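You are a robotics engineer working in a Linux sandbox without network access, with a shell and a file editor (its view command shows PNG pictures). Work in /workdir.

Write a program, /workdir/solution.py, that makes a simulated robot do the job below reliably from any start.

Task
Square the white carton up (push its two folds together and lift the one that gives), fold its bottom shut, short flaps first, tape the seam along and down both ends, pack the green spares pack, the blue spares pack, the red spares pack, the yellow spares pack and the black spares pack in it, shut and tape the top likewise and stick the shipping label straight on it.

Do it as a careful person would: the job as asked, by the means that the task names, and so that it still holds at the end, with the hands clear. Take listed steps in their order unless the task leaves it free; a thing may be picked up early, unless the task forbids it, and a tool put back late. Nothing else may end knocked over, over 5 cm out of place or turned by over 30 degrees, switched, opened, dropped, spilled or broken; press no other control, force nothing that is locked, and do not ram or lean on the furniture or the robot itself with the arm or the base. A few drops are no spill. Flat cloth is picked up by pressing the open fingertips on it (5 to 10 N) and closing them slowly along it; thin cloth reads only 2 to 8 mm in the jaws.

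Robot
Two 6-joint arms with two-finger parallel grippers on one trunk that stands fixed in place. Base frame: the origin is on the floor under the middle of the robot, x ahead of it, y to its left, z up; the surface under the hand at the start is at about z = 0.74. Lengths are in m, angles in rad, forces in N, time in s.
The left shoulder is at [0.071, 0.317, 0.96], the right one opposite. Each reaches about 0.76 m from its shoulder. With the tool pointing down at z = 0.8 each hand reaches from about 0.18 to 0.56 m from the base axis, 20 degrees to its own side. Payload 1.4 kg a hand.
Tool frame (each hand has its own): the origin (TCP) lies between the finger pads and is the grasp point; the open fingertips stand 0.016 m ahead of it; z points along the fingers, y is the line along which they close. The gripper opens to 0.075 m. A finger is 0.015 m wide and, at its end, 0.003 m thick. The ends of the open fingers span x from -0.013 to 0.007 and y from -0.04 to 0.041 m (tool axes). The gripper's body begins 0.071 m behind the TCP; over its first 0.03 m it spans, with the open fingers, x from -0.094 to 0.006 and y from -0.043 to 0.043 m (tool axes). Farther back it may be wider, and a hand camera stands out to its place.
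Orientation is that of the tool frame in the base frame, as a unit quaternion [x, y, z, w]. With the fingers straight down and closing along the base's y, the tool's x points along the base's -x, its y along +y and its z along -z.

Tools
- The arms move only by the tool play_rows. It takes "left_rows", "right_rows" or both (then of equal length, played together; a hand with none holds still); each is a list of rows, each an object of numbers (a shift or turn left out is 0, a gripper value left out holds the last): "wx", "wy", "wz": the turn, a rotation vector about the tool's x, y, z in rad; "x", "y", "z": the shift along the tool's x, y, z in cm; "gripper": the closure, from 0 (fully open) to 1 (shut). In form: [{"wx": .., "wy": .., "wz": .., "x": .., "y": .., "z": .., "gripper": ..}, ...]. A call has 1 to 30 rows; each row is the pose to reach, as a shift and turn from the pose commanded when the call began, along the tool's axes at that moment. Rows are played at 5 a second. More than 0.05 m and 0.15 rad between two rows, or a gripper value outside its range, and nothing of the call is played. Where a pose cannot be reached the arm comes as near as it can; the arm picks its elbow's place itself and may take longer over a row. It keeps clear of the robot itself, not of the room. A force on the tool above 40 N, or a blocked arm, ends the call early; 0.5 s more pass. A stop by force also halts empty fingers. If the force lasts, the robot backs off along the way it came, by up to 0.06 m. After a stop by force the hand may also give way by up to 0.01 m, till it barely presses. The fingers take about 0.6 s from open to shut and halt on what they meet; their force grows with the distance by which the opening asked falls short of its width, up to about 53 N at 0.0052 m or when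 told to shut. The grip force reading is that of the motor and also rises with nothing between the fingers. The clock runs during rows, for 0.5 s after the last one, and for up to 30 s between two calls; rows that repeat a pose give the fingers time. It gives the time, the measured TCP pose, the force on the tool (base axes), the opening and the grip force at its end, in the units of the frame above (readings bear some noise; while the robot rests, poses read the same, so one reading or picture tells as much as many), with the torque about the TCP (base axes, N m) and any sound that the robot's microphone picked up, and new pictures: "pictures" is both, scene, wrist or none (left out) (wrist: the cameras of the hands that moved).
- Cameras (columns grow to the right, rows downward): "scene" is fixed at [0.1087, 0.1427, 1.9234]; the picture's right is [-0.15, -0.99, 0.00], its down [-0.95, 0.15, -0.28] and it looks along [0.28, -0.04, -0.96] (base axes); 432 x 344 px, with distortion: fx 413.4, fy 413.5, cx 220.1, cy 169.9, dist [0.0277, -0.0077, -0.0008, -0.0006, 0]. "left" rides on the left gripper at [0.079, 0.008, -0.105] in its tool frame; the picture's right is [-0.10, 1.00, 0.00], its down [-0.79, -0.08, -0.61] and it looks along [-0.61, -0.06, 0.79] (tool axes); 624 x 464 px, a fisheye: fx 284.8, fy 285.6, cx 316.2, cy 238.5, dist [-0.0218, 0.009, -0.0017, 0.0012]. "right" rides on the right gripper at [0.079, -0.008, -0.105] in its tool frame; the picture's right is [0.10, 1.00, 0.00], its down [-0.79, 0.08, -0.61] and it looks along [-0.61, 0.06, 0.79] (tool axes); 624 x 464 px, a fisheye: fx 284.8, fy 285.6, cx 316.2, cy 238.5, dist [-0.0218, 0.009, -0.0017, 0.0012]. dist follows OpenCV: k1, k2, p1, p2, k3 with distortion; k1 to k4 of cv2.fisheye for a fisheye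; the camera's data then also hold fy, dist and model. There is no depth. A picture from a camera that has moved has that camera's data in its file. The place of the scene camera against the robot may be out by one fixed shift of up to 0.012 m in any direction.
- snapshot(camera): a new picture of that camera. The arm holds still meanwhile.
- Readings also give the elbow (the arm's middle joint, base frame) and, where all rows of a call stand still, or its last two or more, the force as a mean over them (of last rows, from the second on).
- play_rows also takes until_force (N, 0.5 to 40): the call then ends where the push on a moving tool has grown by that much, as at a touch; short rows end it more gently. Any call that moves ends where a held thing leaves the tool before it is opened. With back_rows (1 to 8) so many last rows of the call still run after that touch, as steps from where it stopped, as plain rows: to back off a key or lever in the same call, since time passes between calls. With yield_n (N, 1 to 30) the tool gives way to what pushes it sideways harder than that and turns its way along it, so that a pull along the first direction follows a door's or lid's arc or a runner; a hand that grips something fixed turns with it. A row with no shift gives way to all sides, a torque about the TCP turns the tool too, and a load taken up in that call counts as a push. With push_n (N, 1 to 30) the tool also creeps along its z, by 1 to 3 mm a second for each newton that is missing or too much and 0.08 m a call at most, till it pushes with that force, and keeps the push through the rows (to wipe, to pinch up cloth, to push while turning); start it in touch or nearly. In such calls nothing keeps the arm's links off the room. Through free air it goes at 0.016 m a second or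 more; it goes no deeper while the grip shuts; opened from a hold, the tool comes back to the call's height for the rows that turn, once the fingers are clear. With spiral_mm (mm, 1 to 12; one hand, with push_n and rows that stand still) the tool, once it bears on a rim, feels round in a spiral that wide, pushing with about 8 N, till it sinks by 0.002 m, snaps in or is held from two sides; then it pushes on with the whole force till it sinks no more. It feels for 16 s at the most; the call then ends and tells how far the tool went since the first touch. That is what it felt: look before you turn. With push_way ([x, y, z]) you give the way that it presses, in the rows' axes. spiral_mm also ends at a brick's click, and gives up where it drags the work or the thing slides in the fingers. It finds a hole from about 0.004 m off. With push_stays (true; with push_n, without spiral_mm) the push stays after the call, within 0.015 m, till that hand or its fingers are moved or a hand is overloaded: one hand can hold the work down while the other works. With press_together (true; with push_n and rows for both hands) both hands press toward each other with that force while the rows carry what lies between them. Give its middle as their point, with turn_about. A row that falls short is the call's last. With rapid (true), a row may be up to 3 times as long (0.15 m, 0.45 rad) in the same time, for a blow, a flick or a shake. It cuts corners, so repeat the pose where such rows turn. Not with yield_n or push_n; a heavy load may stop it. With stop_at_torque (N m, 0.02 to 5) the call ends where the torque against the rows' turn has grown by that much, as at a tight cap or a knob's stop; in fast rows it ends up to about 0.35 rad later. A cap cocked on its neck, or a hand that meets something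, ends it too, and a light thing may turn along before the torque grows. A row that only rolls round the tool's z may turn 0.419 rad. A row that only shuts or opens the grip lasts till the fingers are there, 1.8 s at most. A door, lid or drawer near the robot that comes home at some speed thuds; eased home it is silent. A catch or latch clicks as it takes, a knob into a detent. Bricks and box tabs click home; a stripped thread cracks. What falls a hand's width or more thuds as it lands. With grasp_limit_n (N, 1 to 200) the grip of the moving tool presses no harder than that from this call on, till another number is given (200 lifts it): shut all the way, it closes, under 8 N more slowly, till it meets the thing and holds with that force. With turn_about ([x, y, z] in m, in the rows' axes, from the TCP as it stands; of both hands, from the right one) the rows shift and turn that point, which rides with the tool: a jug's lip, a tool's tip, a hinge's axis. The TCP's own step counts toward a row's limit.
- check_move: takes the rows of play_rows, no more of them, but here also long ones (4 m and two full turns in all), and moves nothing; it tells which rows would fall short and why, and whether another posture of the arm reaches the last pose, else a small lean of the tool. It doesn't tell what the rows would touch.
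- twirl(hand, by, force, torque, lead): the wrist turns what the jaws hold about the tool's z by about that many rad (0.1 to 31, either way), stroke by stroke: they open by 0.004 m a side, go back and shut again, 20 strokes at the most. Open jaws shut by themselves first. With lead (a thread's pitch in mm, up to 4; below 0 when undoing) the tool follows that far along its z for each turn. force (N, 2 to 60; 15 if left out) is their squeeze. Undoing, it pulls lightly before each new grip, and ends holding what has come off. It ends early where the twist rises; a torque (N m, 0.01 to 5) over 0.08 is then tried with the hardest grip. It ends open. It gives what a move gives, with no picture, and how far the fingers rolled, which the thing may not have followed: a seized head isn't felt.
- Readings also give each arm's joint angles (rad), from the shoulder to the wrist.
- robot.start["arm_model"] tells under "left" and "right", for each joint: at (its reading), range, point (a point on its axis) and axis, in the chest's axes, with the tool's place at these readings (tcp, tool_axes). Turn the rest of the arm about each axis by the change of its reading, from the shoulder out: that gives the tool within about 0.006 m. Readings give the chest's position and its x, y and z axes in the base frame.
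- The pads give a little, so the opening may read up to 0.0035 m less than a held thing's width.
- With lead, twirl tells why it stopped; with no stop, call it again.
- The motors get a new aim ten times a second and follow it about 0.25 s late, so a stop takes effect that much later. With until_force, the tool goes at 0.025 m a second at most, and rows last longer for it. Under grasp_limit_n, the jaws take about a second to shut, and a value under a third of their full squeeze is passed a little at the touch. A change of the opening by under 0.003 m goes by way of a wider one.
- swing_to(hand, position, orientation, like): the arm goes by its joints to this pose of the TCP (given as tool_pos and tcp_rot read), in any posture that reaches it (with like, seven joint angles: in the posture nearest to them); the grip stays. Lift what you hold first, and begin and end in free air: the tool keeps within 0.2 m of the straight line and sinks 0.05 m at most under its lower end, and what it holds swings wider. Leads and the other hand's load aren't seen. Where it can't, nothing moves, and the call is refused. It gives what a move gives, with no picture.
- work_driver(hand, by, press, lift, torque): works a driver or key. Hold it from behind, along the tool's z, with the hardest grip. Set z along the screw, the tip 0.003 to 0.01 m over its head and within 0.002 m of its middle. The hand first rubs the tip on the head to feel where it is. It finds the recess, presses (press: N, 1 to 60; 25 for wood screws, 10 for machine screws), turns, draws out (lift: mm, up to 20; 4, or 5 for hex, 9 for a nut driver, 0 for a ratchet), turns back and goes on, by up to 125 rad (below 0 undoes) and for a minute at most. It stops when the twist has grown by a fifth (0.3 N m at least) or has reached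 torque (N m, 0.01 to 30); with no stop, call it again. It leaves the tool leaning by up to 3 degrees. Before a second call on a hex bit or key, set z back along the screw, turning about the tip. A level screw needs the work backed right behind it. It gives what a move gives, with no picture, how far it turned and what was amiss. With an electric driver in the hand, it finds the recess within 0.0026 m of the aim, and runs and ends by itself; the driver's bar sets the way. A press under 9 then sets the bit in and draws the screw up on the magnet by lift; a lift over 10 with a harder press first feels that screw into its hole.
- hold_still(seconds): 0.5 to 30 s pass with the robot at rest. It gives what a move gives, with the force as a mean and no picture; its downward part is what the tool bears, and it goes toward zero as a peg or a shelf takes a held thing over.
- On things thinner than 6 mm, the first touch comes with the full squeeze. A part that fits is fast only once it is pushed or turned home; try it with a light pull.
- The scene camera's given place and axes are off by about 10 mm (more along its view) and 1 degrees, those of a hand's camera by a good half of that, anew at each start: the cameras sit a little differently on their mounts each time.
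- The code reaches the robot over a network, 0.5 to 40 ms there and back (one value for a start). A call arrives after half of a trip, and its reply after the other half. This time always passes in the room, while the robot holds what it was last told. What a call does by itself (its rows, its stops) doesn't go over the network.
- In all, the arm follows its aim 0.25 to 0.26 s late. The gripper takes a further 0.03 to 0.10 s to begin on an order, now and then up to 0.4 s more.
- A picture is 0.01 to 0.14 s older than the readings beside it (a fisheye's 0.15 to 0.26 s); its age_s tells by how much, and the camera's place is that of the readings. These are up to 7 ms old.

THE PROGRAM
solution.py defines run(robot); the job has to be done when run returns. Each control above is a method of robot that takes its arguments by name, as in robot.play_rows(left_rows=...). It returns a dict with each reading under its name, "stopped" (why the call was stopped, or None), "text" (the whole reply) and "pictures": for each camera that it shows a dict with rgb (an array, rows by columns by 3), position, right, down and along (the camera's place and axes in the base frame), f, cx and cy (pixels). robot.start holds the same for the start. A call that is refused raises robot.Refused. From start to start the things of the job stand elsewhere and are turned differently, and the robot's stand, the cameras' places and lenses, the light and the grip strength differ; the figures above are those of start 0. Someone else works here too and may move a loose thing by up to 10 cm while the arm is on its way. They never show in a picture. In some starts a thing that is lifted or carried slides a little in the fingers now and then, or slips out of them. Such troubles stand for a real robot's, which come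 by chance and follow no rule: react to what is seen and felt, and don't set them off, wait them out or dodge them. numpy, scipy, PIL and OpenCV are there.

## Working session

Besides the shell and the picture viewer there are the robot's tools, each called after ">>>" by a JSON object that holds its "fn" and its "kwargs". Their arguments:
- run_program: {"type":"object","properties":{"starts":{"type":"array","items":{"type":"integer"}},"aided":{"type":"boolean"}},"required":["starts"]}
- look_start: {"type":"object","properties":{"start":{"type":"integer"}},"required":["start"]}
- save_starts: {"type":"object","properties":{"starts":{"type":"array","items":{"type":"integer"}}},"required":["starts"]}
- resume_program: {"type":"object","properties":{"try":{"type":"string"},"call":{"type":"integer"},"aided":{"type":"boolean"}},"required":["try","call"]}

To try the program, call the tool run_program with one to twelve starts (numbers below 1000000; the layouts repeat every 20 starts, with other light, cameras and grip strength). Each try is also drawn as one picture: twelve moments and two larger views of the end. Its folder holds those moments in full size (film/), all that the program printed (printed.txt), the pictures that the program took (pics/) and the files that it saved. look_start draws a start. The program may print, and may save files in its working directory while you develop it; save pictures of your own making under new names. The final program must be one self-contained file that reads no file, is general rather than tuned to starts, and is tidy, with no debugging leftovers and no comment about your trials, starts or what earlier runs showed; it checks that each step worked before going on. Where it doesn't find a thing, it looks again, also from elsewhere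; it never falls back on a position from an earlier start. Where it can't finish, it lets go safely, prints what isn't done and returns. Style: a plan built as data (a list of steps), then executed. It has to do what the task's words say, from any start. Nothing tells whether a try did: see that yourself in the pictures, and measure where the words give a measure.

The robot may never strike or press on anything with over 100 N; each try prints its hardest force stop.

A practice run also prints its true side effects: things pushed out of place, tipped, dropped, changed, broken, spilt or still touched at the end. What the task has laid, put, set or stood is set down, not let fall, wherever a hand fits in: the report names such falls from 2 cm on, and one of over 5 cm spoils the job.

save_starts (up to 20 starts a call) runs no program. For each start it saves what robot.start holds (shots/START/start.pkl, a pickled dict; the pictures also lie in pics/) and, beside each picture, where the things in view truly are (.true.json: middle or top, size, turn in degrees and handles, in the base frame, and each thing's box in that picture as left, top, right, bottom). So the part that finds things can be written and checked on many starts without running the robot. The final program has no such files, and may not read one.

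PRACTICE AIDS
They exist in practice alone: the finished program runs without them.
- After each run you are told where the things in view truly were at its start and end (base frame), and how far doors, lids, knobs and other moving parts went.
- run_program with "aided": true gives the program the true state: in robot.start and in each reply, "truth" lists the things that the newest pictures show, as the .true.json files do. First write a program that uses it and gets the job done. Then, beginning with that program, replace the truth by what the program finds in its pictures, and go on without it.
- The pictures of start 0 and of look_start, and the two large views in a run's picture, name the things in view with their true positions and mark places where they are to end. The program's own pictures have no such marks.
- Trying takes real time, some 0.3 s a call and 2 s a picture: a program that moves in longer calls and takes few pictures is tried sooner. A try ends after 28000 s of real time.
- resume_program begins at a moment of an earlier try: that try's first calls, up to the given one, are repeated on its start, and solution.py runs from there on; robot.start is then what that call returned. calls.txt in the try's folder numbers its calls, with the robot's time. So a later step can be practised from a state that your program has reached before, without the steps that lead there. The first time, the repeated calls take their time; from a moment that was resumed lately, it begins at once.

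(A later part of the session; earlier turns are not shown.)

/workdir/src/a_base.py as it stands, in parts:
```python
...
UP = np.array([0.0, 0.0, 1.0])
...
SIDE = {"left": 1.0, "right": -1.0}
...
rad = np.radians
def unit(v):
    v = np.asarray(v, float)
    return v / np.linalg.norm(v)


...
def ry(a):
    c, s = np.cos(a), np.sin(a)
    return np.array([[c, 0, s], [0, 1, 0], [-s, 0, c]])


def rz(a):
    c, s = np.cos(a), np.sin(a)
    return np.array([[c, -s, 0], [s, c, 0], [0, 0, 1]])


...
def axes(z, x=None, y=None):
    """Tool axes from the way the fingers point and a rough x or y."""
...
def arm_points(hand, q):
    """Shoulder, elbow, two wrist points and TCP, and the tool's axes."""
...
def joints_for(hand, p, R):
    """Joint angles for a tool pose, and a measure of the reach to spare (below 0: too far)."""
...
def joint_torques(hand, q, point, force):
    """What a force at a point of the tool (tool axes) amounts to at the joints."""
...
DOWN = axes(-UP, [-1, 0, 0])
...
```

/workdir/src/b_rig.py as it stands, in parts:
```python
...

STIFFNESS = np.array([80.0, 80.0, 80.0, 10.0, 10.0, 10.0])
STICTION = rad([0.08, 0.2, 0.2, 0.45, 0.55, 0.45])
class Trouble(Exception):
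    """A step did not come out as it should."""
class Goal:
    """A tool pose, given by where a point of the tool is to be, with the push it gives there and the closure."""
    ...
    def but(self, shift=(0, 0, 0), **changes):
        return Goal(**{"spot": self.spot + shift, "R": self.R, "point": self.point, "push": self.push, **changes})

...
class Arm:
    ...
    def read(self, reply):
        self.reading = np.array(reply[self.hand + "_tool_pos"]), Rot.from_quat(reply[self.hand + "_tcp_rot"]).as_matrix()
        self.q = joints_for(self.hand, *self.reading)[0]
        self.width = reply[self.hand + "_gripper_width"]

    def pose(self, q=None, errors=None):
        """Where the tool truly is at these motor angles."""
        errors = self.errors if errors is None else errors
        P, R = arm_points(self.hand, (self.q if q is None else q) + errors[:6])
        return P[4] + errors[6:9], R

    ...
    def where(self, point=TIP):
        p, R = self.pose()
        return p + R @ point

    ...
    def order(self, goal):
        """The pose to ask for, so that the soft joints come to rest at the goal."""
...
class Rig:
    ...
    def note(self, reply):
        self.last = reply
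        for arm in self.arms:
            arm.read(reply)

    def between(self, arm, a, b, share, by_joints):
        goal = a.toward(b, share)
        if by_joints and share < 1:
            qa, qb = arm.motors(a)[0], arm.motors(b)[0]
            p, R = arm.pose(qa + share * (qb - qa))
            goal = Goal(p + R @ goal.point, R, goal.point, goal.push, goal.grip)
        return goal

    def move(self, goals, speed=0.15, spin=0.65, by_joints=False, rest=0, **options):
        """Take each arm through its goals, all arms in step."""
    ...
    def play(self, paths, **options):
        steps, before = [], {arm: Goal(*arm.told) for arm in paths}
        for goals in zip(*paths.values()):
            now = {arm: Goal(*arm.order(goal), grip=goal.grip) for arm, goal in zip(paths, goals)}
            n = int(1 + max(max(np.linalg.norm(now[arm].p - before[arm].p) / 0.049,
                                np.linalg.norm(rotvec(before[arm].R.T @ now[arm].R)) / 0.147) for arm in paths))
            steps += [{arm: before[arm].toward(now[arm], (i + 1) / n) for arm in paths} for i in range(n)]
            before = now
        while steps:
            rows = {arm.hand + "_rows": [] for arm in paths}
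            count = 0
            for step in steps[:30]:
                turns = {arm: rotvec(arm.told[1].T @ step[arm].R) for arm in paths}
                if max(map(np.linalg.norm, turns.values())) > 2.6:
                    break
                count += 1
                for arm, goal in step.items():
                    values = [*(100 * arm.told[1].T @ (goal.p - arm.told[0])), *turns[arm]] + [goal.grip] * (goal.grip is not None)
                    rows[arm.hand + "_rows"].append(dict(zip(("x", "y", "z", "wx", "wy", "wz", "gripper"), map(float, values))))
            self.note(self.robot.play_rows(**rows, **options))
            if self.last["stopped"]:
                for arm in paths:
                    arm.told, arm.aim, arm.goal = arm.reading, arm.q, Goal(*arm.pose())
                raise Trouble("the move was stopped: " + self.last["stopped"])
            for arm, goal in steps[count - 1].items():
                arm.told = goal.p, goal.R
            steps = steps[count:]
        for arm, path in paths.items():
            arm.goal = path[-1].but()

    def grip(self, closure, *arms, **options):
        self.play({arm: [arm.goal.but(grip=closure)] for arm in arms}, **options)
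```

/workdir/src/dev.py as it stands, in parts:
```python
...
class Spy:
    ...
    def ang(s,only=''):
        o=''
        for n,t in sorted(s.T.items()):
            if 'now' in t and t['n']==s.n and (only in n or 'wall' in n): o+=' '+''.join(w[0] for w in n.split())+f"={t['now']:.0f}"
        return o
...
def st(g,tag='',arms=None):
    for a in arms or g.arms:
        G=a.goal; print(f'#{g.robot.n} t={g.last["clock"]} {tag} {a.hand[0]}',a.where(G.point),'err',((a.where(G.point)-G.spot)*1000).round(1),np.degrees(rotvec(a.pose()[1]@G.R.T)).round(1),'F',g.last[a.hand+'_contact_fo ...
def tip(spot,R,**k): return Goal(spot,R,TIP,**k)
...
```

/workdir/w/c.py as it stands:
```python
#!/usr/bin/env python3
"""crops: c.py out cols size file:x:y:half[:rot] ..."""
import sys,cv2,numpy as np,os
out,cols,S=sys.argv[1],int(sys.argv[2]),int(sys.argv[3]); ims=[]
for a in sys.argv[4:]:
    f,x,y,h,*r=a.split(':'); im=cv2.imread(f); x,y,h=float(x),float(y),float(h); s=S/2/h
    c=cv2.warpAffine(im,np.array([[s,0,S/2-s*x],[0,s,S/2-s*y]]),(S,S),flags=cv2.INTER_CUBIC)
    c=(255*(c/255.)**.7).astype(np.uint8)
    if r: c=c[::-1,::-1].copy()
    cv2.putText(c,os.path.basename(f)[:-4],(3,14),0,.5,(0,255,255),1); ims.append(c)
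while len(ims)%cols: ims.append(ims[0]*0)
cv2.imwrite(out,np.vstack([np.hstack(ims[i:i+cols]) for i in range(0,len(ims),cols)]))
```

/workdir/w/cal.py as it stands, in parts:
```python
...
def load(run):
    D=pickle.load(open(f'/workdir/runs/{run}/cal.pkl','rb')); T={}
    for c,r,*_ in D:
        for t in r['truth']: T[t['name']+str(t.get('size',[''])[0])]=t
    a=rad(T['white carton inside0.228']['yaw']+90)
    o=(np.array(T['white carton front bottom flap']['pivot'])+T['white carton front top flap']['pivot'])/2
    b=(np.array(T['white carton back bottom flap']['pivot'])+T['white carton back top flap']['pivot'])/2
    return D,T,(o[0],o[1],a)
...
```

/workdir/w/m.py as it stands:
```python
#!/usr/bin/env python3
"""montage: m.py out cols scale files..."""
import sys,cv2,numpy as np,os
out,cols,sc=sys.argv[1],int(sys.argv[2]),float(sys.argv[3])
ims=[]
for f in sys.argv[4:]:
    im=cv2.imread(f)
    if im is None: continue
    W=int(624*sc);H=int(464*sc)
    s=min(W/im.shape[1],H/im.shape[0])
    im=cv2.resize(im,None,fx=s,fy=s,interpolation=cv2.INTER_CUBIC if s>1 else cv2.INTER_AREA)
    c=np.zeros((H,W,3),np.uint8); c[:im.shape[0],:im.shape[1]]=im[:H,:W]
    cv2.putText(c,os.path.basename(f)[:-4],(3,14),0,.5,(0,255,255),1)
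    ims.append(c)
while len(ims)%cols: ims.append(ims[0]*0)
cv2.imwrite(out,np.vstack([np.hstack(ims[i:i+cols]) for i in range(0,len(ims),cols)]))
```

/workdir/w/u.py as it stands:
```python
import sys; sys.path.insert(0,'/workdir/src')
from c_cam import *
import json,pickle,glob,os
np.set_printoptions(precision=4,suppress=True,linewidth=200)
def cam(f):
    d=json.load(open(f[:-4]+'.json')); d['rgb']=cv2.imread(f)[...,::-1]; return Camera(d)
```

View /workdir/w/a.png

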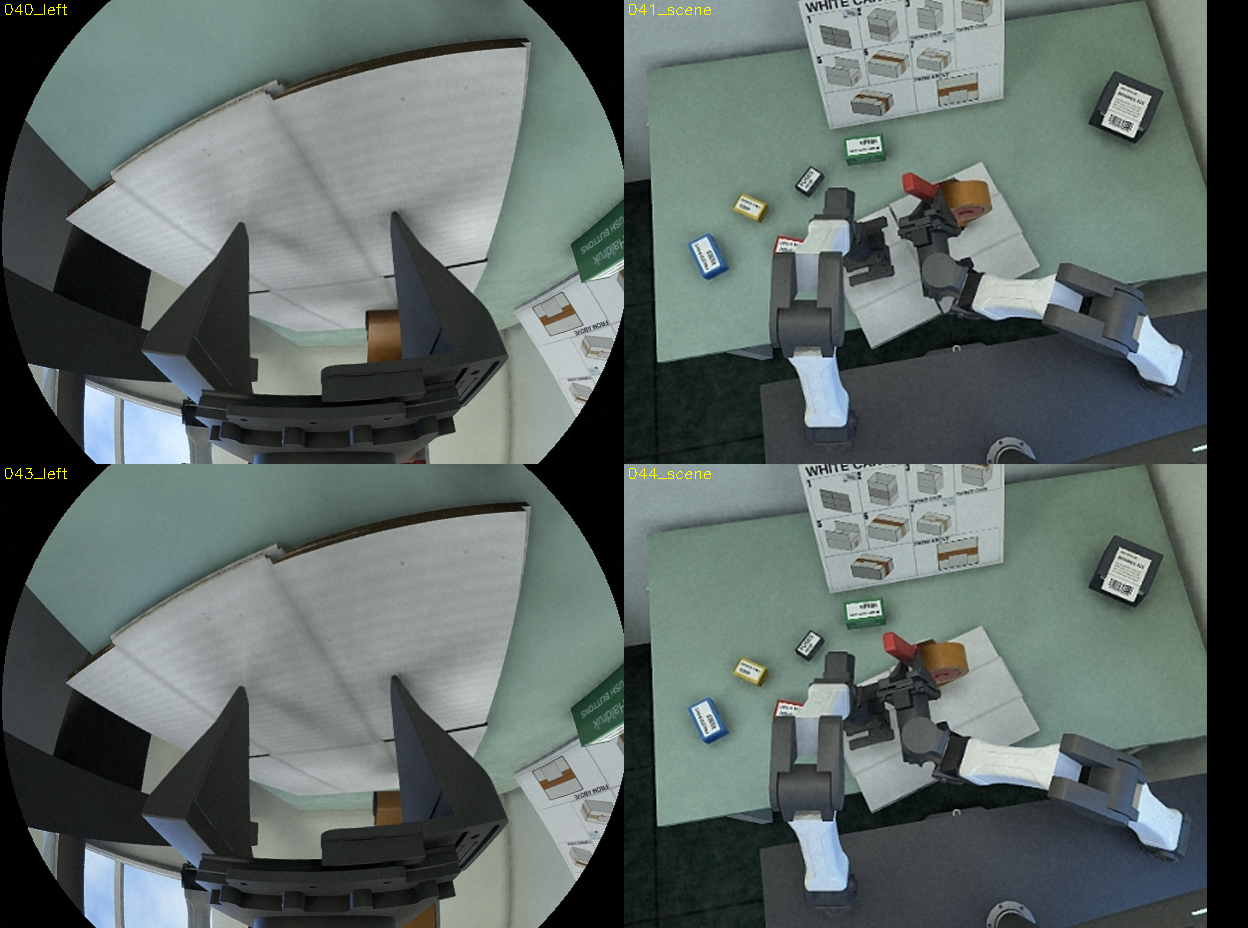

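```bash
cd /workdir/w; cat > k.py <<'E'
from u import *
from b_rig import *
np.set_printoptions(precision=2)
A=[];B=[]
for run in sys.argv[1:]:
    log={n:r for n,name,kw,r in pickle.load(open(f'../runs/{run}/log.pkl','rb'))}
    for k,arms,n,T in pickle.load(open(f'../runs/{run}/arms.pkl','rb')):
        r=log[n]
        if r['stopped']: continue
        for a in arms:
            q=a.q; P,R=arm_points(a.hand,q); ac=rz(q[0])[:,1]; ax=np.array([UP,ac,ac,ac,R@rz(-q[5])[:,0],R[:,2]])
            t=-joint_torques(a.hand,q,np.zeros(3),r[a.hand+'_contact_force'])-ax@r[a.hand+'_torque']; d=joints_for(a.hand,*a.told)[0]-q
            A.append(d);B.append(t)
            if n in(5,16,19,21,26,32) : print(n,a.hand[0],np.degrees(d),t)
A=np.array(A);B=np.array(B); K=(A*B).sum(0)/(A*A).sum(0); print(K,(B-A*K).std(0))
E
python3 k.py 018_start0 019_start0; P=../runs/019_start0/pics; python3 c.py a.png 3 420 $P/033_left.png:385:330:50:r $P/038_left.png:385:330:50:r $P/043_left.png:385:330:50:r
```

```text
5 l [ 0.02 -0.43  0.44 -0.62  0.36 -0.53] [-0.09  0.01  0.77  0.66  0.11 -0.06]
5 r [-0.09 -0.69  0.2  -0.94 -0.08 -0.43] [ 0.05 -2.6  -1.61 -0.03 -0.05 -0.02]
16 l [-0.01 -0.33  0.36 -0.54  0.31 -0.44] [-0.02 -0.08 -0.17 -0.14  0.06 -0.03]
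16 r [ 0.34  0.18 -0.5  -0.28  2.57  0.5 ] [ 0.06 -1.46 -1.75 -0.17  0.56 -0.04]
19 l [ 0.23 -0.09  0.55 -1.15  0.93  1.46] [ 0.08  0.18 -0.13 -0.24  0.    0.09]
19 r [-0.02 -0.11 -0.4  -3.11  0.18 -1.91] [ 0.75 -1.26 -1.92 -0.61 -0.58 -0.03]
19 l [ 0.05 -0.37  0.43 -0.57  0.31 -0.38] [ 0.47 -0.03  0.13  0.11 -0.32  0.02]
19 r [-0.02 -0.38 -0.07 -1.76 -0.04 -1.6 ] [ 0.27 -0.83 -1.1  -0.31 -0.29 -0.16]
21 l [-0.03  1.5   0.16 -1.5  -0.95 -0.01] [-0.93  8.24  3.21 -0.5  -0.17 -0.06]
21 r [ 0.   -0.37 -0.11 -1.86 -0.04 -1.71] [ 0.08 -1.04 -1.21 -0.39 -0.21 -0.17]
[ 26.92 259.1  110.75   9.43  11.21   8.76] [0.48 1.57 1.49 0.41 0.19 0.13]
```

View /workdir/w/a.png

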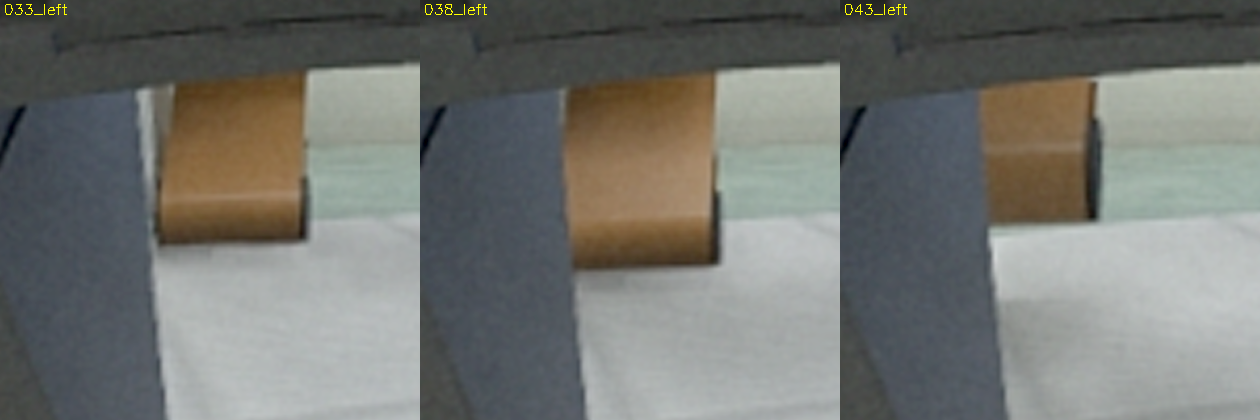

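```bash
cd /workdir/w; cat > k.py <<'E'
from u import *
from b_rig import *
np.set_printoptions(precision=2)
def row(h,r,told):
    q=joints_for(h,np.array(r[h+'_tool_pos']),Rot.from_quat(r[h+'_tcp_rot']).as_matrix())[0]; P,R=arm_points(h,q); ac=rz(q[0])[:,1]; ax=np.array([UP,ac,ac,ac,R@rz(-q[5])[:,0],R[:,2]])
    return joints_for(h,*told)[0]-q,-joint_torques(h,q,np.zeros(3),r[h+'_contact_force'])-ax@r[h+'_torque']
for run in sys.argv[1:]:
  log={n:r for n,name,kw,r in pickle.load(open(f'../runs/{run}/log.pkl','rb')) if 'clock' in r}
  for h in SIDE:
    D=[]
    if os.path.exists(f'../runs/{run}/arms.pkl'):
        for k,arms,n,T in pickle.load(open(f'../runs/{run}/arms.pkl','rb')):
            if not log[n]['stopped']: D.append(row(h,log[n],arms[h=='right'].told))
    else:
        for k,a in pickle.load(open(f'../runs/{run}/aims.pkl','rb')):
            r=[r for r in log.values() if abs(r['clock']*.01-k[0])<1e-6][0]; D.append(row(h,r,a[h]))
    D=np.array(D); D=D-D.mean(0); A,B=D[:,0],D[:,1]; K=(A*B).sum(0)/(A*A).sum(0); print(run,h[0],len(D),K.round(1),'+-',((B-A*K).std(0)/np.sqrt((A*A).sum(0))).round(1),(B-A*K).std(0))
E
python3 k.py 013_start19 014_start19 015_start19 016_start19 017_start0 017_start7 019_start0
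```

```text
013_start19 l 13 [ 409.6 -221.7  116.3  -18.    14.6    8.4] +- [53.  30.4 29.5 13.9  0.8  0.6] [0.6  0.36 0.56 0.34 0.1  0.04]
013_start19 r 13 [245.1  73.4 -22.   23.2  16.2   8.9] +- [23.4 23.2 44.8 12.7  3.1  0.8] [0.53 0.54 0.53 0.44 0.32 0.06]
014_start19 l 21 [ 67.9 -18.6 132.9  -3.8  10.6   4.4] +- [20.1 13.9 49.5 23.2  1.6  0.7] [0.19 0.17 0.38 0.36 0.1  0.03]
014_start19 r 21 [-109.1   52.    61.3   52.4   15.4    6.1] +- [54.2 15.6 50.7  7.8  4.4  0.6] [0.53 0.35 0.89 0.39 0.28 0.04]
015_start19 l 18 [-43.3 339.  308.7  32.8 -12.3   3.7] +- [54.4 28.9 61.3  6.6  6.   1. ] [0.23 0.83 0.58 0.2  0.13 0.05]
015_start19 r 18 [ 0.  -0.8 -0.9  0.5  0.3 -0.4] +- [0.2 0.5 0.8 0.1 0.1 0. ] [0.2  0.68 0.82 0.31 0.08 0.04]
016_start19 l 15 [202.7 122.9 168.1   0.6  12.6   2.1] +- [35.8 43.8 54.9  3.9  1.6  1.5] [0.28 0.34 0.25 0.15 0.11 0.06]
016_start19 r 15 [-13.6  -5.1  93.7  57.9  10.9   4. ] +- [53.2 12.5 49.  15.7  2.5  0.9] [0.54 0.26 0.92 0.61 0.15 0.05]
017_start0 l 38 [-31.4 -20.2  37.5 -12.7   3.7   1.6] +- [16.   6.8 16.6  6.1  1.7  1. ] [0.41 0.28 0.78 0.51 0.14 0.1 ]
017_start0 r 38 [ 33.1  16.3  -1.3 -12.7   3.3   3.8] +- [14.7 12.3 20.8  6.1  1.3  1.3] [0.36 0.37 0.95 0.6  0.1  0.1 ]
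017_start7 l 38 [ -5.5  -3.2 118.7 -24.4   2.7   1.1] +- [41.5 13.7 26.3  7.3  1.6  1.1] [0.44 0.38 0.71 0.53 0.14 0.12]
017_start7 r 38 [173.9  46.5 119.5 -14.1   4.3   0.7] +- [31.5 29.1 21.1  5.6  1.4  1. ] [0.94 0.97 0.73 0.6  0.16 0.09]
019_start0 l 9 [ -55.5  293.5 -366.9   36.7    4.9    1. ] +- [ 69.8  14.4 328.5   8.4   2.3   3.6] [0.45 0.5  1.25 0.15 0.08 0.05]
019_start0 r 9 [170.2 264.8 270.8  11.6  13.7  10.5] +- [ 47.8  39.  117.8   1.5  28.5   0.3] [0.36 1.16 1.42 0.26 0.18 0.04]
```

```bash
cd /workdir; python3 - <<'E'
s=open('src/b_rig.py').read()
s=s.replace("[80.0, 80.0, 80.0, 10.0, 10.0, 10.0]","[250.0, 250.0, 250.0, 13.0, 13.0, 10.5]")
s=s.replace('''    def between(self''','''    def swing(self, arm, goal):
        """Go to a goal by the joints; this also makes the commanded pose known again."""
        p, R = arm.order(goal)
        self.note(self.robot.swing_to(hand=arm.hand, position=p.tolist(), orientation=Rot.from_matrix(R).as_quat().tolist()))
        self.check_stop([arm])
        arm.told, arm.goal = (p, R), goal

    def check_stop(self, arms):
        if self.last["stopped"]:
            for arm in arms:
                arm.told, arm.aim, arm.goal = arm.reading, arm.q, Goal(*arm.pose())
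            raise Trouble("the move was stopped: " + self.last["stopped"])

    def between(self''')
a=s.index('            if self.last["stopped"]:\n                for arm in paths'); b=s.index("            for arm, goal in steps[count")
s=s[:a]+"            self.check_stop(paths)\n"+s[b:]
open('src/b_rig.py','w').write(s)
E
cat > solution.py <<'E'
import sys; sys.path.insert(0,'/workdir/src')
from dev import *
@session
def run(S,g):
    L,R=g.arms
    R.load=(3.5,np.array([.07,0,0]))
    ROL=np.array([0.187,0.03,0.0])
    def gun(y,z,gam,f=(0,0,0),x=.42):
        u=np.array([0,np.sin(rad(gam)),-np.cos(rad(gam))])
        return Goal([x,y,z],axes([1,0,0],u),ROL,f)
    g.swing(L,Goal([.3,.42,.9],DOWN)); g.swing(R,gun(-.08,.81,-20)); g.grip(1,L)
    for RL in [DOWN,ry(-.5)@rz(1.2)@DOWN]:
        G=tip([.32,.45,.742],RL)
        g.move({L:G.but(UP*.03)}); g.move({L:G},speed=.03)
        for F in [(0,0,-5),(0,0,-15),(6,0,-15),(-6,0,-15),(0,6,-15),(0,-6,-15),(0,0,-22),(0,0,-5)]:
            g.move({L:G.but(push=F)},rest=1); print(F,g.last['left_contact_force'],((L.where()-G.spot)*1000).round(1))
        g.move({L:G.but(UP*.05)})
    g.move({L:tip([.33,.23,.79],DOWN)}); g.move({L:[tip([.33,.23,.749],DOWN),tip([.33,.23,.749],DOWN,push=[0,0,-8])]},speed=.04)
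    z=.752+.012
    for gam,f in [(30,10),(0,18),(-45,10),(-65,10)]:
        g.move({R:gun(-.1,z+.03,gam)}); g.move({R:[gun(-.1,z,gam),gun(-.1,z,gam,[0,0,-f])]},speed=.04,rest=8); st(g,gam,[R])
        g.move({R:gun(-.04,z,gam,[0,2,-f])},speed=.03); st(g,'roll',[R])
        g.move({R:gun(-.04,z+.05,gam)},speed=.05); st(g,'air',[R]); g.snap('scene','left')
        print([k for k in S.T if 'tape' in k])
E
```

```text
(no output)
```

>>> {"fn": "resume_program", "kwargs": {"try": "018_start0", "call": 18, "aided": true}}

```text
start 0: the program ran to its end; ended at 66 s after 28 calls; force stops 0; side effects: ship carton left is still touched; ship gun is still touched; picture: runs/020_start0/film.png
truly, at the start (base frame, m): white carton middle [0.366, 0.153, 0.742], turned -73.0 degrees; spares pack middle [0.649, 0.178, 0.76], turned 89.0 degrees; white carton inside top [0.323, 0.14, 0.828], turned -73.0 degrees; spares pack middle [0.455, 0.547, 0.756], turned 20.0 degrees; spares pack middle [0.442, 0.365, 0.753], turned -110.0 degrees; spares pack middle [0.551, 0.447, 0.755], turned -124.0 degrees; spares pack middle [0.594, 0.312, 0.752], turned -43.0 degrees; shipping label middle [0.622, -0.415, 0.815], turned -126.0 degrees; white carton back bottom flap middle [0.324, -0.037, 0.752], turned to 0.0 degrees (shut 90.0, open 0.0); white carton back wall middle [0.414, -0.01, 0.752], turned to 178.0 degrees (shut 90.0, open 0.0); white carton front bottom flap middle [0.276, 0.126, 0.742], turned to 0.0 degrees (shut 90.0, open 0.0); white carton left bottom flap middle [0.269, 0.161, 0.749], turned to 0.0 degrees (shut 90.0, open 0.0); white carton back top flap middle [0.504, 0.017, 0.752], turned to 0.0 degrees (shut 90.0, open 0.0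); white carton left wall middle [0.356, 0.187, 0.749], turned to 2.0 degrees (shut 90.0, open 0.0); white carton front top flap middle [0.456, 0.18, 0.742], turned to 0.0 degrees (shut 90.0, open 0.0); red tape gun middle [0.463, -0.256, 0.769], turned 2.0 degrees
truly, at the end (base frame, m): white carton middle [0.366, 0.153, 0.742], turned -73.0 degrees; spares pack middle [0.649, 0.178, 0.76], turned 89.0 degrees; white carton inside top [0.323, 0.14, 0.828], turned -73.0 degrees; spares pack middle [0.455, 0.547, 0.756], turned 20.0 degrees; spares pack middle [0.442, 0.365, 0.753], turned -110.0 degrees; spares pack middle [0.551, 0.447, 0.755], turned -124.0 degrees; spares pack middle [0.594, 0.312, 0.752], turned -43.0 degrees; shipping label middle [0.622, -0.415, 0.815], turned -126.0 degrees; white carton left wall middle [0.356, 0.187, 0.748], turned to 2.0 degrees (shut 90.0, open 0.0); red tape gun middle [0.415, -0.217, 0.87], turned 98.0 degrees; white carton left bottom flap middle [0.269, 0.161, 0.748], turned to 0.0 degrees (shut 90.0, open 0.0); white carton left top flap middle [0.442, 0.212, 0.748], turned to 0.0 degrees (shut 90.0, open 0.0); white carton front bottom flap middle [0.276, 0.126, 0.742], turned to 0.0 degrees (shut 90.0, open 0.0); white carton front top flap middle [0.456, 0.18, 0.742], turned to 0.0 degrees (shut 90.0, open 0.0); white carton back wall middle [0.414, -0.01, 0.752], turned to 178.0 degrees (shut 90.0, open 0.0); white carton back bottom flap middle [0.324, -0.037, 0.752], turned to 0.0 degrees (shut 90.0, open 0.0)
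truly, parts that move: white carton back bottom flap turns from 90 (shut) to 0 (open) degrees: 0 at the start, 0 to 0 on the way, 0 at the end; white carton back wall turns from 90 (shut) to 0 (open) degrees: 178 at the start, 178 to 178 on the way, 178 at the end; white carton front bottom flap turns from 90 (shut) to 0 (open) degrees: 0 at the start, 0 to 0 on the way, 0 at the end; white carton left bottom flap turns from 90 (shut) to 0 (open) degrees: 0 at the start, 0 to 0 on the way, 0 at the end; white carton back top flap turns from 90 (shut) to 0 (open) degrees: 0 at the start, 0 to 0 on the way, 0 at the end; white carton left wall turns from 90 (shut) to 0 (open) degrees: 2 at the start, 2 to 2 on the way, 2 at the end; white carton front top flap turns from 90 (shut) to 0 (open) degrees: 0 at the start, 0 to 0 on the way, 0 at the end; white carton left top flap turns from 90 (shut) to 0 (open) degrees: 0 at the start, 0 to 0 on the way, 0 at the end
(0, 0, -5) [-0.2, 0.2, 1.7] [-0.9 -0.9 -2.2]
(0, 0, -15) [-0.5, -0.3, 16.7] [-0.6 -0.8 -3.6]
(6, 0, -15) [-2.8, -0.2, 14.8] [ 1.9 -1.2 -3.1]
(-6, 0, -15) [6.2, 1.0, 14.1] [-6.4 -1.5 -3.7]
(0, 6, -15) [-2.5, -5.3, 14.5] [-0.7  1.9 -3.2]
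(0, -6, -15) [2.9, 4.3, 14.6] [-1.6 -3.4 -3.1]
(0, 0, -22) [1.5, 0.7, 23.0] [-0.7 -1.6 -4.1]
(0, 0, -5) [-1.9, 0.0, 0.5] [-0.  -1.3 -2.2]
(0, 0, -5) [-1.9, 2.0, 8.2] [-2.7 -2.2 -1.3]
(0, 0, -15) [-4.2, 0.7, 20.3] [-4.3 -2.  -2.9]
(6, 0, -15) [-9.2, 3.6, 19.4] [-2.3 -2.3 -2.1]
(-6, 0, -15) [4.1, 1.0, 9.9] [-8.1 -4.7 -4. ]
(0, 6, -15) [-4.2, -4.5, 15.1] [-4.3  0.9 -2.2]
(0, -6, -15) [-4.1, 5.4, 21.0] [-6.9 -7.2 -3.9]
(0, 0, -22) [-2.2, 1.5, 21.6] [-6.5 -3.9 -4. ]
(0, 0, -5) [-4.7, -0.4, 11.1] [-2.5 -2.3 -1.6]
['run:57', 'run:21', 'move:134', 'w:54', 'play:139', 'order:77'] Trouble('the right hand does not reach [ 0.42  -0.1    0.786]')
real 36
```

```bash
cd /workdir/w; head -16 ../runs/020_start0/printed.txt; python3 k.py 020_start0;  P=../runs/020_start0/pics; python3 m.py a.png 4 .6 $(ls $P/*.png | tail -8)
```

```text
(0, 0, -5) [-0.2, 0.2, 1.7] [-0.9 -0.9 -2.2]
(0, 0, -15) [-0.5, -0.3, 16.7] [-0.6 -0.8 -3.6]
(6, 0, -15) [-2.8, -0.2, 14.8] [ 1.9 -1.2 -3.1]
(-6, 0, -15) [6.2, 1.0, 14.1] [-6.4 -1.5 -3.7]
(0, 6, -15) [-2.5, -5.3, 14.5] [-0.7  1.9 -3.2]
(0, -6, -15) [2.9, 4.3, 14.6] [-1.6 -3.4 -3.1]
(0, 0, -22) [1.5, 0.7, 23.0] [-0.7 -1.6 -4.1]
(0, 0, -5) [-1.9, 0.0, 0.5] [-0.  -1.3 -2.2]
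(0, 0, -5) [-1.9, 2.0, 8.2] [-2.7 -2.2 -1.3]
(0, 0, -15) [-4.2, 0.7, 20.3] [-4.3 -2.  -2.9]
(6, 0, -15) [-9.2, 3.6, 19.4] [-2.3 -2.3 -2.1]
(-6, 0, -15) [4.1, 1.0, 9.9] [-8.1 -4.7 -4. ]
(0, 6, -15) [-4.2, -4.5, 15.1] [-4.3  0.9 -2.2]
(0, -6, -15) [-4.1, 5.4, 21.0] [-6.9 -7.2 -3.9]
(0, 0, -22) [-2.2, 1.5, 21.6] [-6.5 -3.9 -4. ]
(0, 0, -5) [-4.7, -0.4, 11.1] [-2.5 -2.3 -1.6]
020_start0 l 27 [ 65.4 218.8 197.7  10.7  11.5   7.6] +- [34.3 33.6 35.1  1.4  0.5  0.8] [0.63 1.37 1.06 0.39 0.11 0.07]
020_start0 r 27 [-15.3  76.8  98.   -4.5   4.9   7.5] +- [ 7.9  6.5 13.9  0.7  1.6  0.5] [0.22 0.21 0.19 0.08 0.12 0.04]ls: cannot access '../runs/020_start0/pics/*.png': No such file or directory
Traceback (most recent call last):
  File "/workdir/w/m.py", line 16, in <module>
    cv2.imwrite(out,np.vstack([np.hstack(ims[i:i+cols]) for i in range(0,len(ims),cols)]))
                    ~~~~~~~~~^^^^^^^^^^^^^^^^^^^^^^^^^^^^^^^^^^^^^^^^^^^^^^^^^^^^^^^^^^^^
ValueError: need at least one array to concatenate
```

View /workdir/w/a.png

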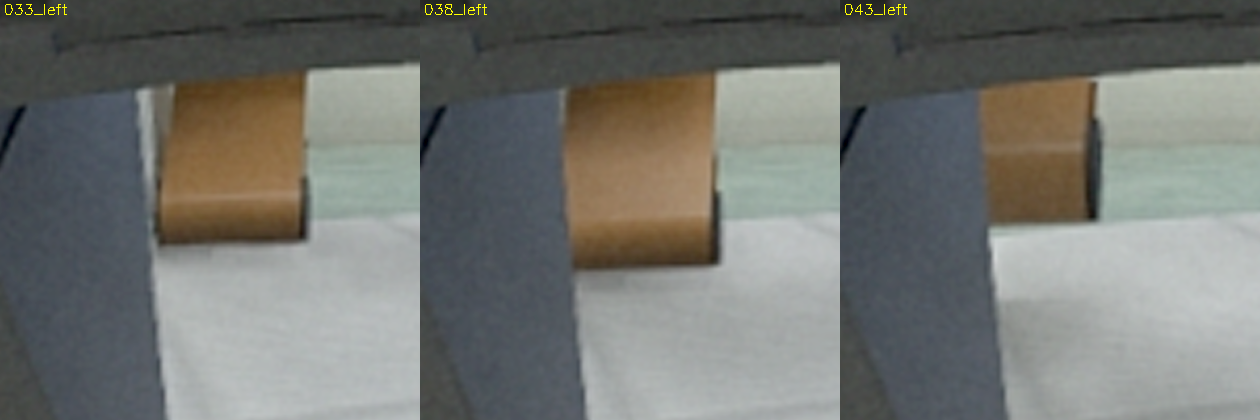

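```bash
cd /workdir; sed -i 's/13.0, 13.0, 10.5/12.0, 12.0, 10.0/' src/b_rig.py; cat > solution.py <<'E'
import sys; sys.path.insert(0,'/workdir/src')
from dev import *
@session
def run(S,g):
    L,R=g.arms
    ROL=np.array([0.187,0.03,0.0]); Q=rz(rad(25))
    def gun(y,z,gam,f=(0,0,0)):
        u=np.array([0,np.sin(rad(gam)),-np.cos(rad(gam))])
        return Goal(Q@[0,y,z]+[.5,-.06,0],Q@axes([1,0,0],u),ROL,Q@f)
    z=.752+.012
    for gam,f in [(25,10),(0,18),(-45,10),(-65,10)]:
        g.move({R:gun(0,z+.03,gam)}); g.move({R:[gun(0,z,gam),gun(0,z,gam,[0,0,-f])]},speed=.04,rest=8); st(g,gam,[R])
        g.move({R:gun(.05,z,gam,[0,2,-f])},speed=.03); st(g,'roll',[R])
        g.move({R:gun(.05,z+.05,gam)},speed=.05); st(g,'air',[R]); g.snap('scene','left')
        print([k for k in S.T if 'tape' in k])
E
```

```text
(no output)
```

>>> {"fn": "resume_program", "kwargs": {"try": "020_start0", "call": 46, "aided": true}}

```text
start 0: the program ran to its end; ended at 101 s after 24 calls; force stops 0; side effects: ship carton left is still touched; ship gun is still touched; picture: runs/021_start0/film.png
truly, at the start (base frame, m): white carton middle [0.366, 0.153, 0.742], turned -73.0 degrees; spares pack middle [0.649, 0.178, 0.76], turned 89.0 degrees; white carton inside top [0.323, 0.14, 0.828], turned -73.0 degrees; spares pack middle [0.455, 0.547, 0.756], turned 20.0 degrees; spares pack middle [0.442, 0.365, 0.753], turned -110.0 degrees; spares pack middle [0.551, 0.447, 0.755], turned -124.0 degrees; spares pack middle [0.594, 0.312, 0.752], turned -43.0 degrees; shipping label middle [0.622, -0.415, 0.815], turned -126.0 degrees; white carton back bottom flap middle [0.324, -0.037, 0.752], turned to 0.0 degrees (shut 90.0, open 0.0);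 white carton back wall middle [0.414, -0.01, 0.752], turned to 178.0 degrees (shut 90.0, open 0.0); white carton front bottom flap middle [0.276, 0.126, 0.742], turned to 0.0 degrees (shut 90.0, open 0.0); white carton left bottom flap middle [0.269, 0.161, 0.749], turned to 0.0 degrees (shut 90.0, open 0.0); white carton back top flap middle [0.504, 0.017, 0.752], turned to 0.0 degrees (shut 90.0, open 0.0); white carton left wall middle [0.356, 0.187, 0.749], turned to 2.0 degrees (shut 90.0, open 0.0); white carton front top flap middle [0.456, 0.18, 0.742], turned to 0.0 degrees (shut 90.0, open 0.0); red tape gun middle [0.463, -0.256, 0.769], turned 2.0 degrees
truly, at the end (base frame, m): white carton middle [0.366, 0.153, 0.742], turned -73.0 degrees; spares pack middle [0.649, 0.178, 0.76], turned 89.0 degrees; white carton inside top [0.323, 0.14, 0.828], turned -73.0 degrees; spares pack middle [0.455, 0.547, 0.756], turned 20.0 degrees; spares pack middle [0.442, 0.365, 0.753], turned -110.0 degrees; spares pack middle [0.551, 0.447, 0.755], turned -124.0 degrees; spares pack middle [0.594, 0.312, 0.752], turned -43.0 degrees; shipping label middle [0.622, -0.415, 0.815], turned -126.0 degrees; white carton left wall middle [0.356, 0.187, 0.749], turned to 2.0 degrees (shut 90.0, open 0.0); red tape gun middle [0.441, 0.065, 0.888], turned -69.0 degrees; white carton left bottom flap middle [0.27, 0.161, 0.749], turned to 0.0 degrees (shut 90.0, open 0.0); white carton left top flap middle [0.442, 0.212, 0.749], turned to 0.0 degrees (shut 90.0, open 0.0); white carton front bottom flap middle [0.276, 0.126, 0.742], turned to 0.1 degrees (shut 90.0, open 0.0); white carton front top flap middle [0.456, 0.18, 0.742], turned to 0.1 degrees (shut 90.0, open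 0.0); white carton back wall middle [0.414, -0.01, 0.752], turned to 178.0 degrees (shut 90.0, open 0.0); white carton back top flap middle [0.504, 0.017, 0.751], turned to 0.4 degrees (shut 90.0, open 0.0)
truly, parts that move: white carton back bottom flap turns from 90 (shut) to 0 (open) degrees: 0 at the start, 0 to 0 on the way, 0 at the end; white carton back wall turns from 90 (shut) to 0 (open) degrees: 178 at the start, 178 to 178 on the way, 178 at the end; white carton front bottom flap turns from 90 (shut) to 0 (open) degrees: 0 at the start, 0 to 0.1 on the way, 0.1 at the end; white carton left bottom flap turns from 90 (shut) to 0 (open) degrees: 0 at the start, 0 to 0 on the way, 0 at the end; white carton back top flap turns from 90 (shut) to 0 (open) degrees: 0 at the start, 0 to 0.4 on the way, 0.4 at the end; white carton left wall turns from 90 (shut) to 0 (open) degrees: 2 at the start, 2 to 2 on the way, 2 at the end; white carton front top flap turns from 90 (shut) to 0 (open) degrees: 0 at the start, 0 to 0.1 on the way, 0.1 at the end; white carton left top flap turns from 90 (shut) to 0 (open) degrees: 0 at the start, 0 to 0 on the way, 0 at the end
#48 t=71.2 25 r [ 0.492 -0.06   0.756] err [-7.9 -0.2 -8.1] [-0.3  1.4  0.4] F [-2.2, -0.3, 8.4] w 0.0218 m 0.08
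#49 t=73.6 roll r [ 0.468 -0.014  0.757] err [-11.2   1.   -6.7] [-0.   1.8  1. ] F [1.8, -1.7, 4.7] w 0.0218 m 0.06
#50 t=75.1 air r [ 0.482 -0.016  0.815] err [ 3.6 -1.3  1. ] [-0.6 -0.9 -0.2] F [0.2, 0.8, -7.1] w 0.0218 m 0.30
['red tape gun']
#54 t=80.0 0 r [ 0.487 -0.06   0.751] err [-13.5  -0.  -12.8] [-0.2  2.6 -0.1] F [-2.6, -2.2, 17.3] w 0.0218 m 0.22
#55 t=82.3 roll r [ 0.471 -0.02   0.751] err [ -8.3  -4.9 -13.3] [-1.6  1.8  0.3] F [1.0, -2.7, 16.3] w 0.0218 m 0.23
#56 t=83.8 air r [ 0.478 -0.017  0.813] err [-1.3 -1.8 -1.5] [-0.6  0.7 -0.2] F [0.5, -0.2, -7.7] w 0.0218 m 0.46
['red tape gun']
#60 t=88.9 -45 r [ 0.497 -0.06   0.759] err [-3.1  0.5 -5.3] [ 0.1  0.4 -0.1] F [-0.9, 1.2, 9.0] w 0.0218 m 0.13
#61 t=91.2 roll r [ 0.475 -0.009  0.759] err [-3.7  5.4 -4.7] [0.5 0.6 1.1] F [-1.1, -2.3, 7.8] w 0.0218 m 0.20
#62 t=92.7 air r [ 0.477 -0.012  0.811] err [-1.9  2.8 -2.7] [1.4 0.2 0. ] F [-0.4, 0.7, -7.7] w 0.0218 m 0.38
['red tape gun']
#66 t=97.2 -65 r [ 0.497 -0.061  0.759] err [-3.5 -0.9 -4.8] [ 0.2  0.7 -0.5] F [-0.7, -1.8, 5.8] w 0.0218 m 0.04
#67 t=99.5 roll r [ 0.473 -0.026  0.758] err [ -5.7 -11.1  -5.7] [ 1.6  0.4 -3.3] F [-1.2, -13.5, 7.5] w 0.0218 m 0.14
#68 t=101.0 air r [ 0.467 -0.05   0.805] err [-12.2 -35.1  -9.3] [-8.3  2.6 -3.7] F [2.4, -2.1, -15.8] w 0.0218 m 0.27
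['red tape gun']
real 51
```

```bash
cd /workdir/w; rm a.png; P=../runs/021_start0/pics; python3 m.py a.png 4 .6 $(ls $P/*.png | tail -8)
```

```text
(no output)
```

View /workdir/w/a.png

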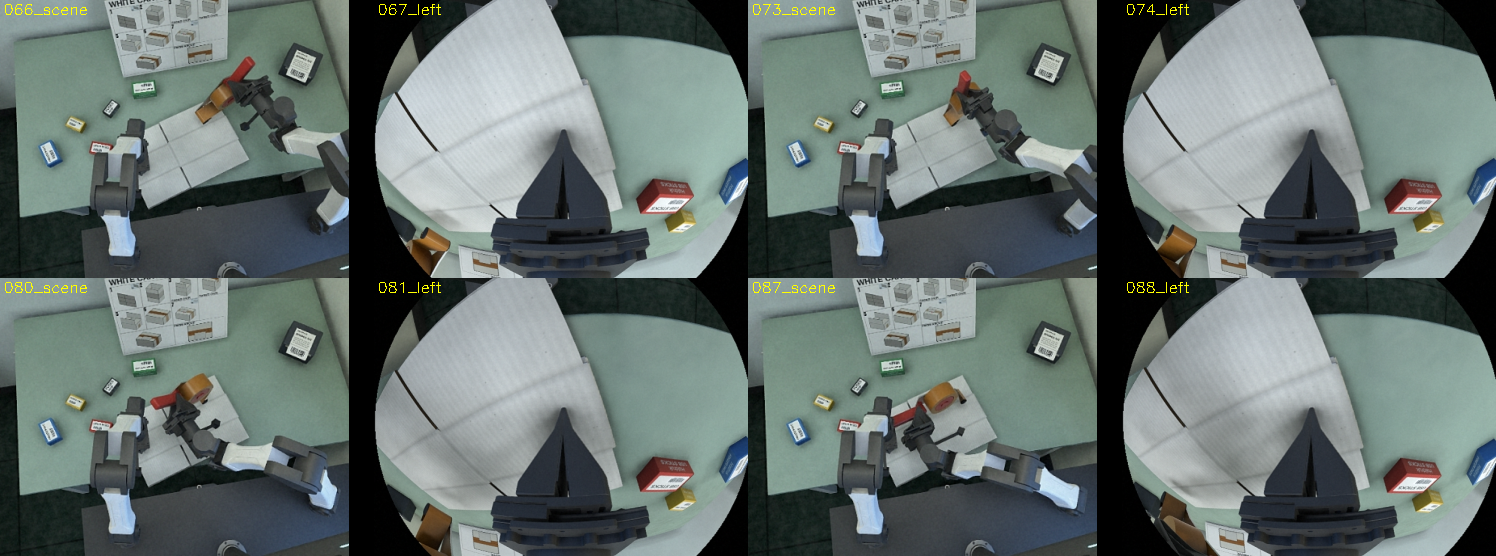

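```bash
cd /workdir; cat > solution.py <<'E'
import sys; sys.path.insert(0,'/workdir/src')
from dev import *
@session
def run(S,g):
    L,R=g.arms
    g.swing(R,Goal([.36,-.27,.9],DOWN)); g.swing(L,Goal([.3,.42,.93],DOWN))
    h=Goal([0.371+.03,-0.277+.001,0.769],rz(rad(2))@DOWN)
    g.move({R:[h.but(UP*.06),h]},speed=.1); g.grip(1,R)
    R.load=(3.8,np.array([-.085,0,0])); a=rad(-75); h2=Goal([0.29,-0.33,0.769],rz(a)@DOWN)
    g.move({R:[h.but(UP*.03),h2.but(UP*.03),h2]},speed=.1); R.load=None; g.grip(0,R); g.move({R:h2.but(UP*.1)})
    Q=rz(rad(17)); F=np.array([.366,.153,.74])+Q@[0,.12,0]
    def left(F,Q,tilt,d=0,h=0,f=(0,0,0),**k): return Goal(F+Q@[0,.004+d,.002+h],Q@rx(rad(-tilt))@DOWN,TIP,Q@f,**k)
    def right(F,Q,a,tilt,f=(0,0,0),d=0,h=0,**k): return Goal(F+Q@[0,-.24-.17*np.cos(rad(a))-d,.004+.17*np.sin(rad(a))+h],Q@rx(rad(tilt))@DOWN,[0,-.002,.008],Q@f,**k)
    def rep(t): print(S.n,t,S.ang('wall'),S.T['back wall']['pivot'],'F',g.last['left_contact_force'],g.last['right_contact_force'],'e',((L.where()-L.goal.spot)*1000).round(0),((R.where(R.goal.point)-R.goal.spot)*1000).round(0))
    g.move({L:left(F,Q,25,.006,.05,grip=1),R:right(F,Q,2,45,d=.025,h=.05,grip=.72)},by_joints=True)
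    g.move({L:left(F,Q,25,.006),R:right(F,Q,2,45,d=.025,h=.006)},speed=.05); g.snap('right','scene'); rep('down')
    g.move({L:left(F,Q,25,f=[0,-2,-4]),R:right(F,Q,2,45,[0,2,0],h=.006)},speed=.03); g.snap('right','left','scene'); rep('in')
    for a,f in[(8,14),(15,16),(25,14),(40,9),(60,6),(80,4),(95,4)]:
        u=unit([0,.24+.17*np.cos(rad(a)),-.17*np.sin(rad(a))])
        g.move({L:left(F,Q,np.interp(a,[25,95],[25,48]),f=[0,-f*u[1],-3]),R:right(F,Q,a,45,u*f)},speed=.05); rep(a)
        if a in(15,95): g.snap('right','scene')
    F=np.array([.42,.11,.74]); Q=rz(0)
    g.move({L:L.goal.but(UP*.004,push=L.goal.push*[1,1,0])})
    g.move({L:left(F,Q,48,h=.004,f=[0,-f*u[1],0]),R:right(F,Q,a,45,u*f)},speed=.06); rep('slid')
    g.move({R:right(F,Q,100,35,[0,3,-8])},speed=.05); rep(100); g.snap('right','scene')
    g.move({L:[L.goal.but([0,.05,.05]),Goal([.33,.42,.93],DOWN)]}); g.snap('scene'); rep('left away')
    for a in[115,130,145,160]:
        g.move({R:right(F,Q,a,85-a/2,[0,2,-8])},speed=.06); rep(a)
    g.snap('right','scene')
    for a in[145,130,115,100,85]:
        g.move({R:right(F,Q,a,85-a/2,h=.005)},speed=.08); rep(a)
    g.move({R:R.goal.but([0,-.08,.03])},speed=.05); g.snap('scene'); rep('free')
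E
```

```text
(no output)
```

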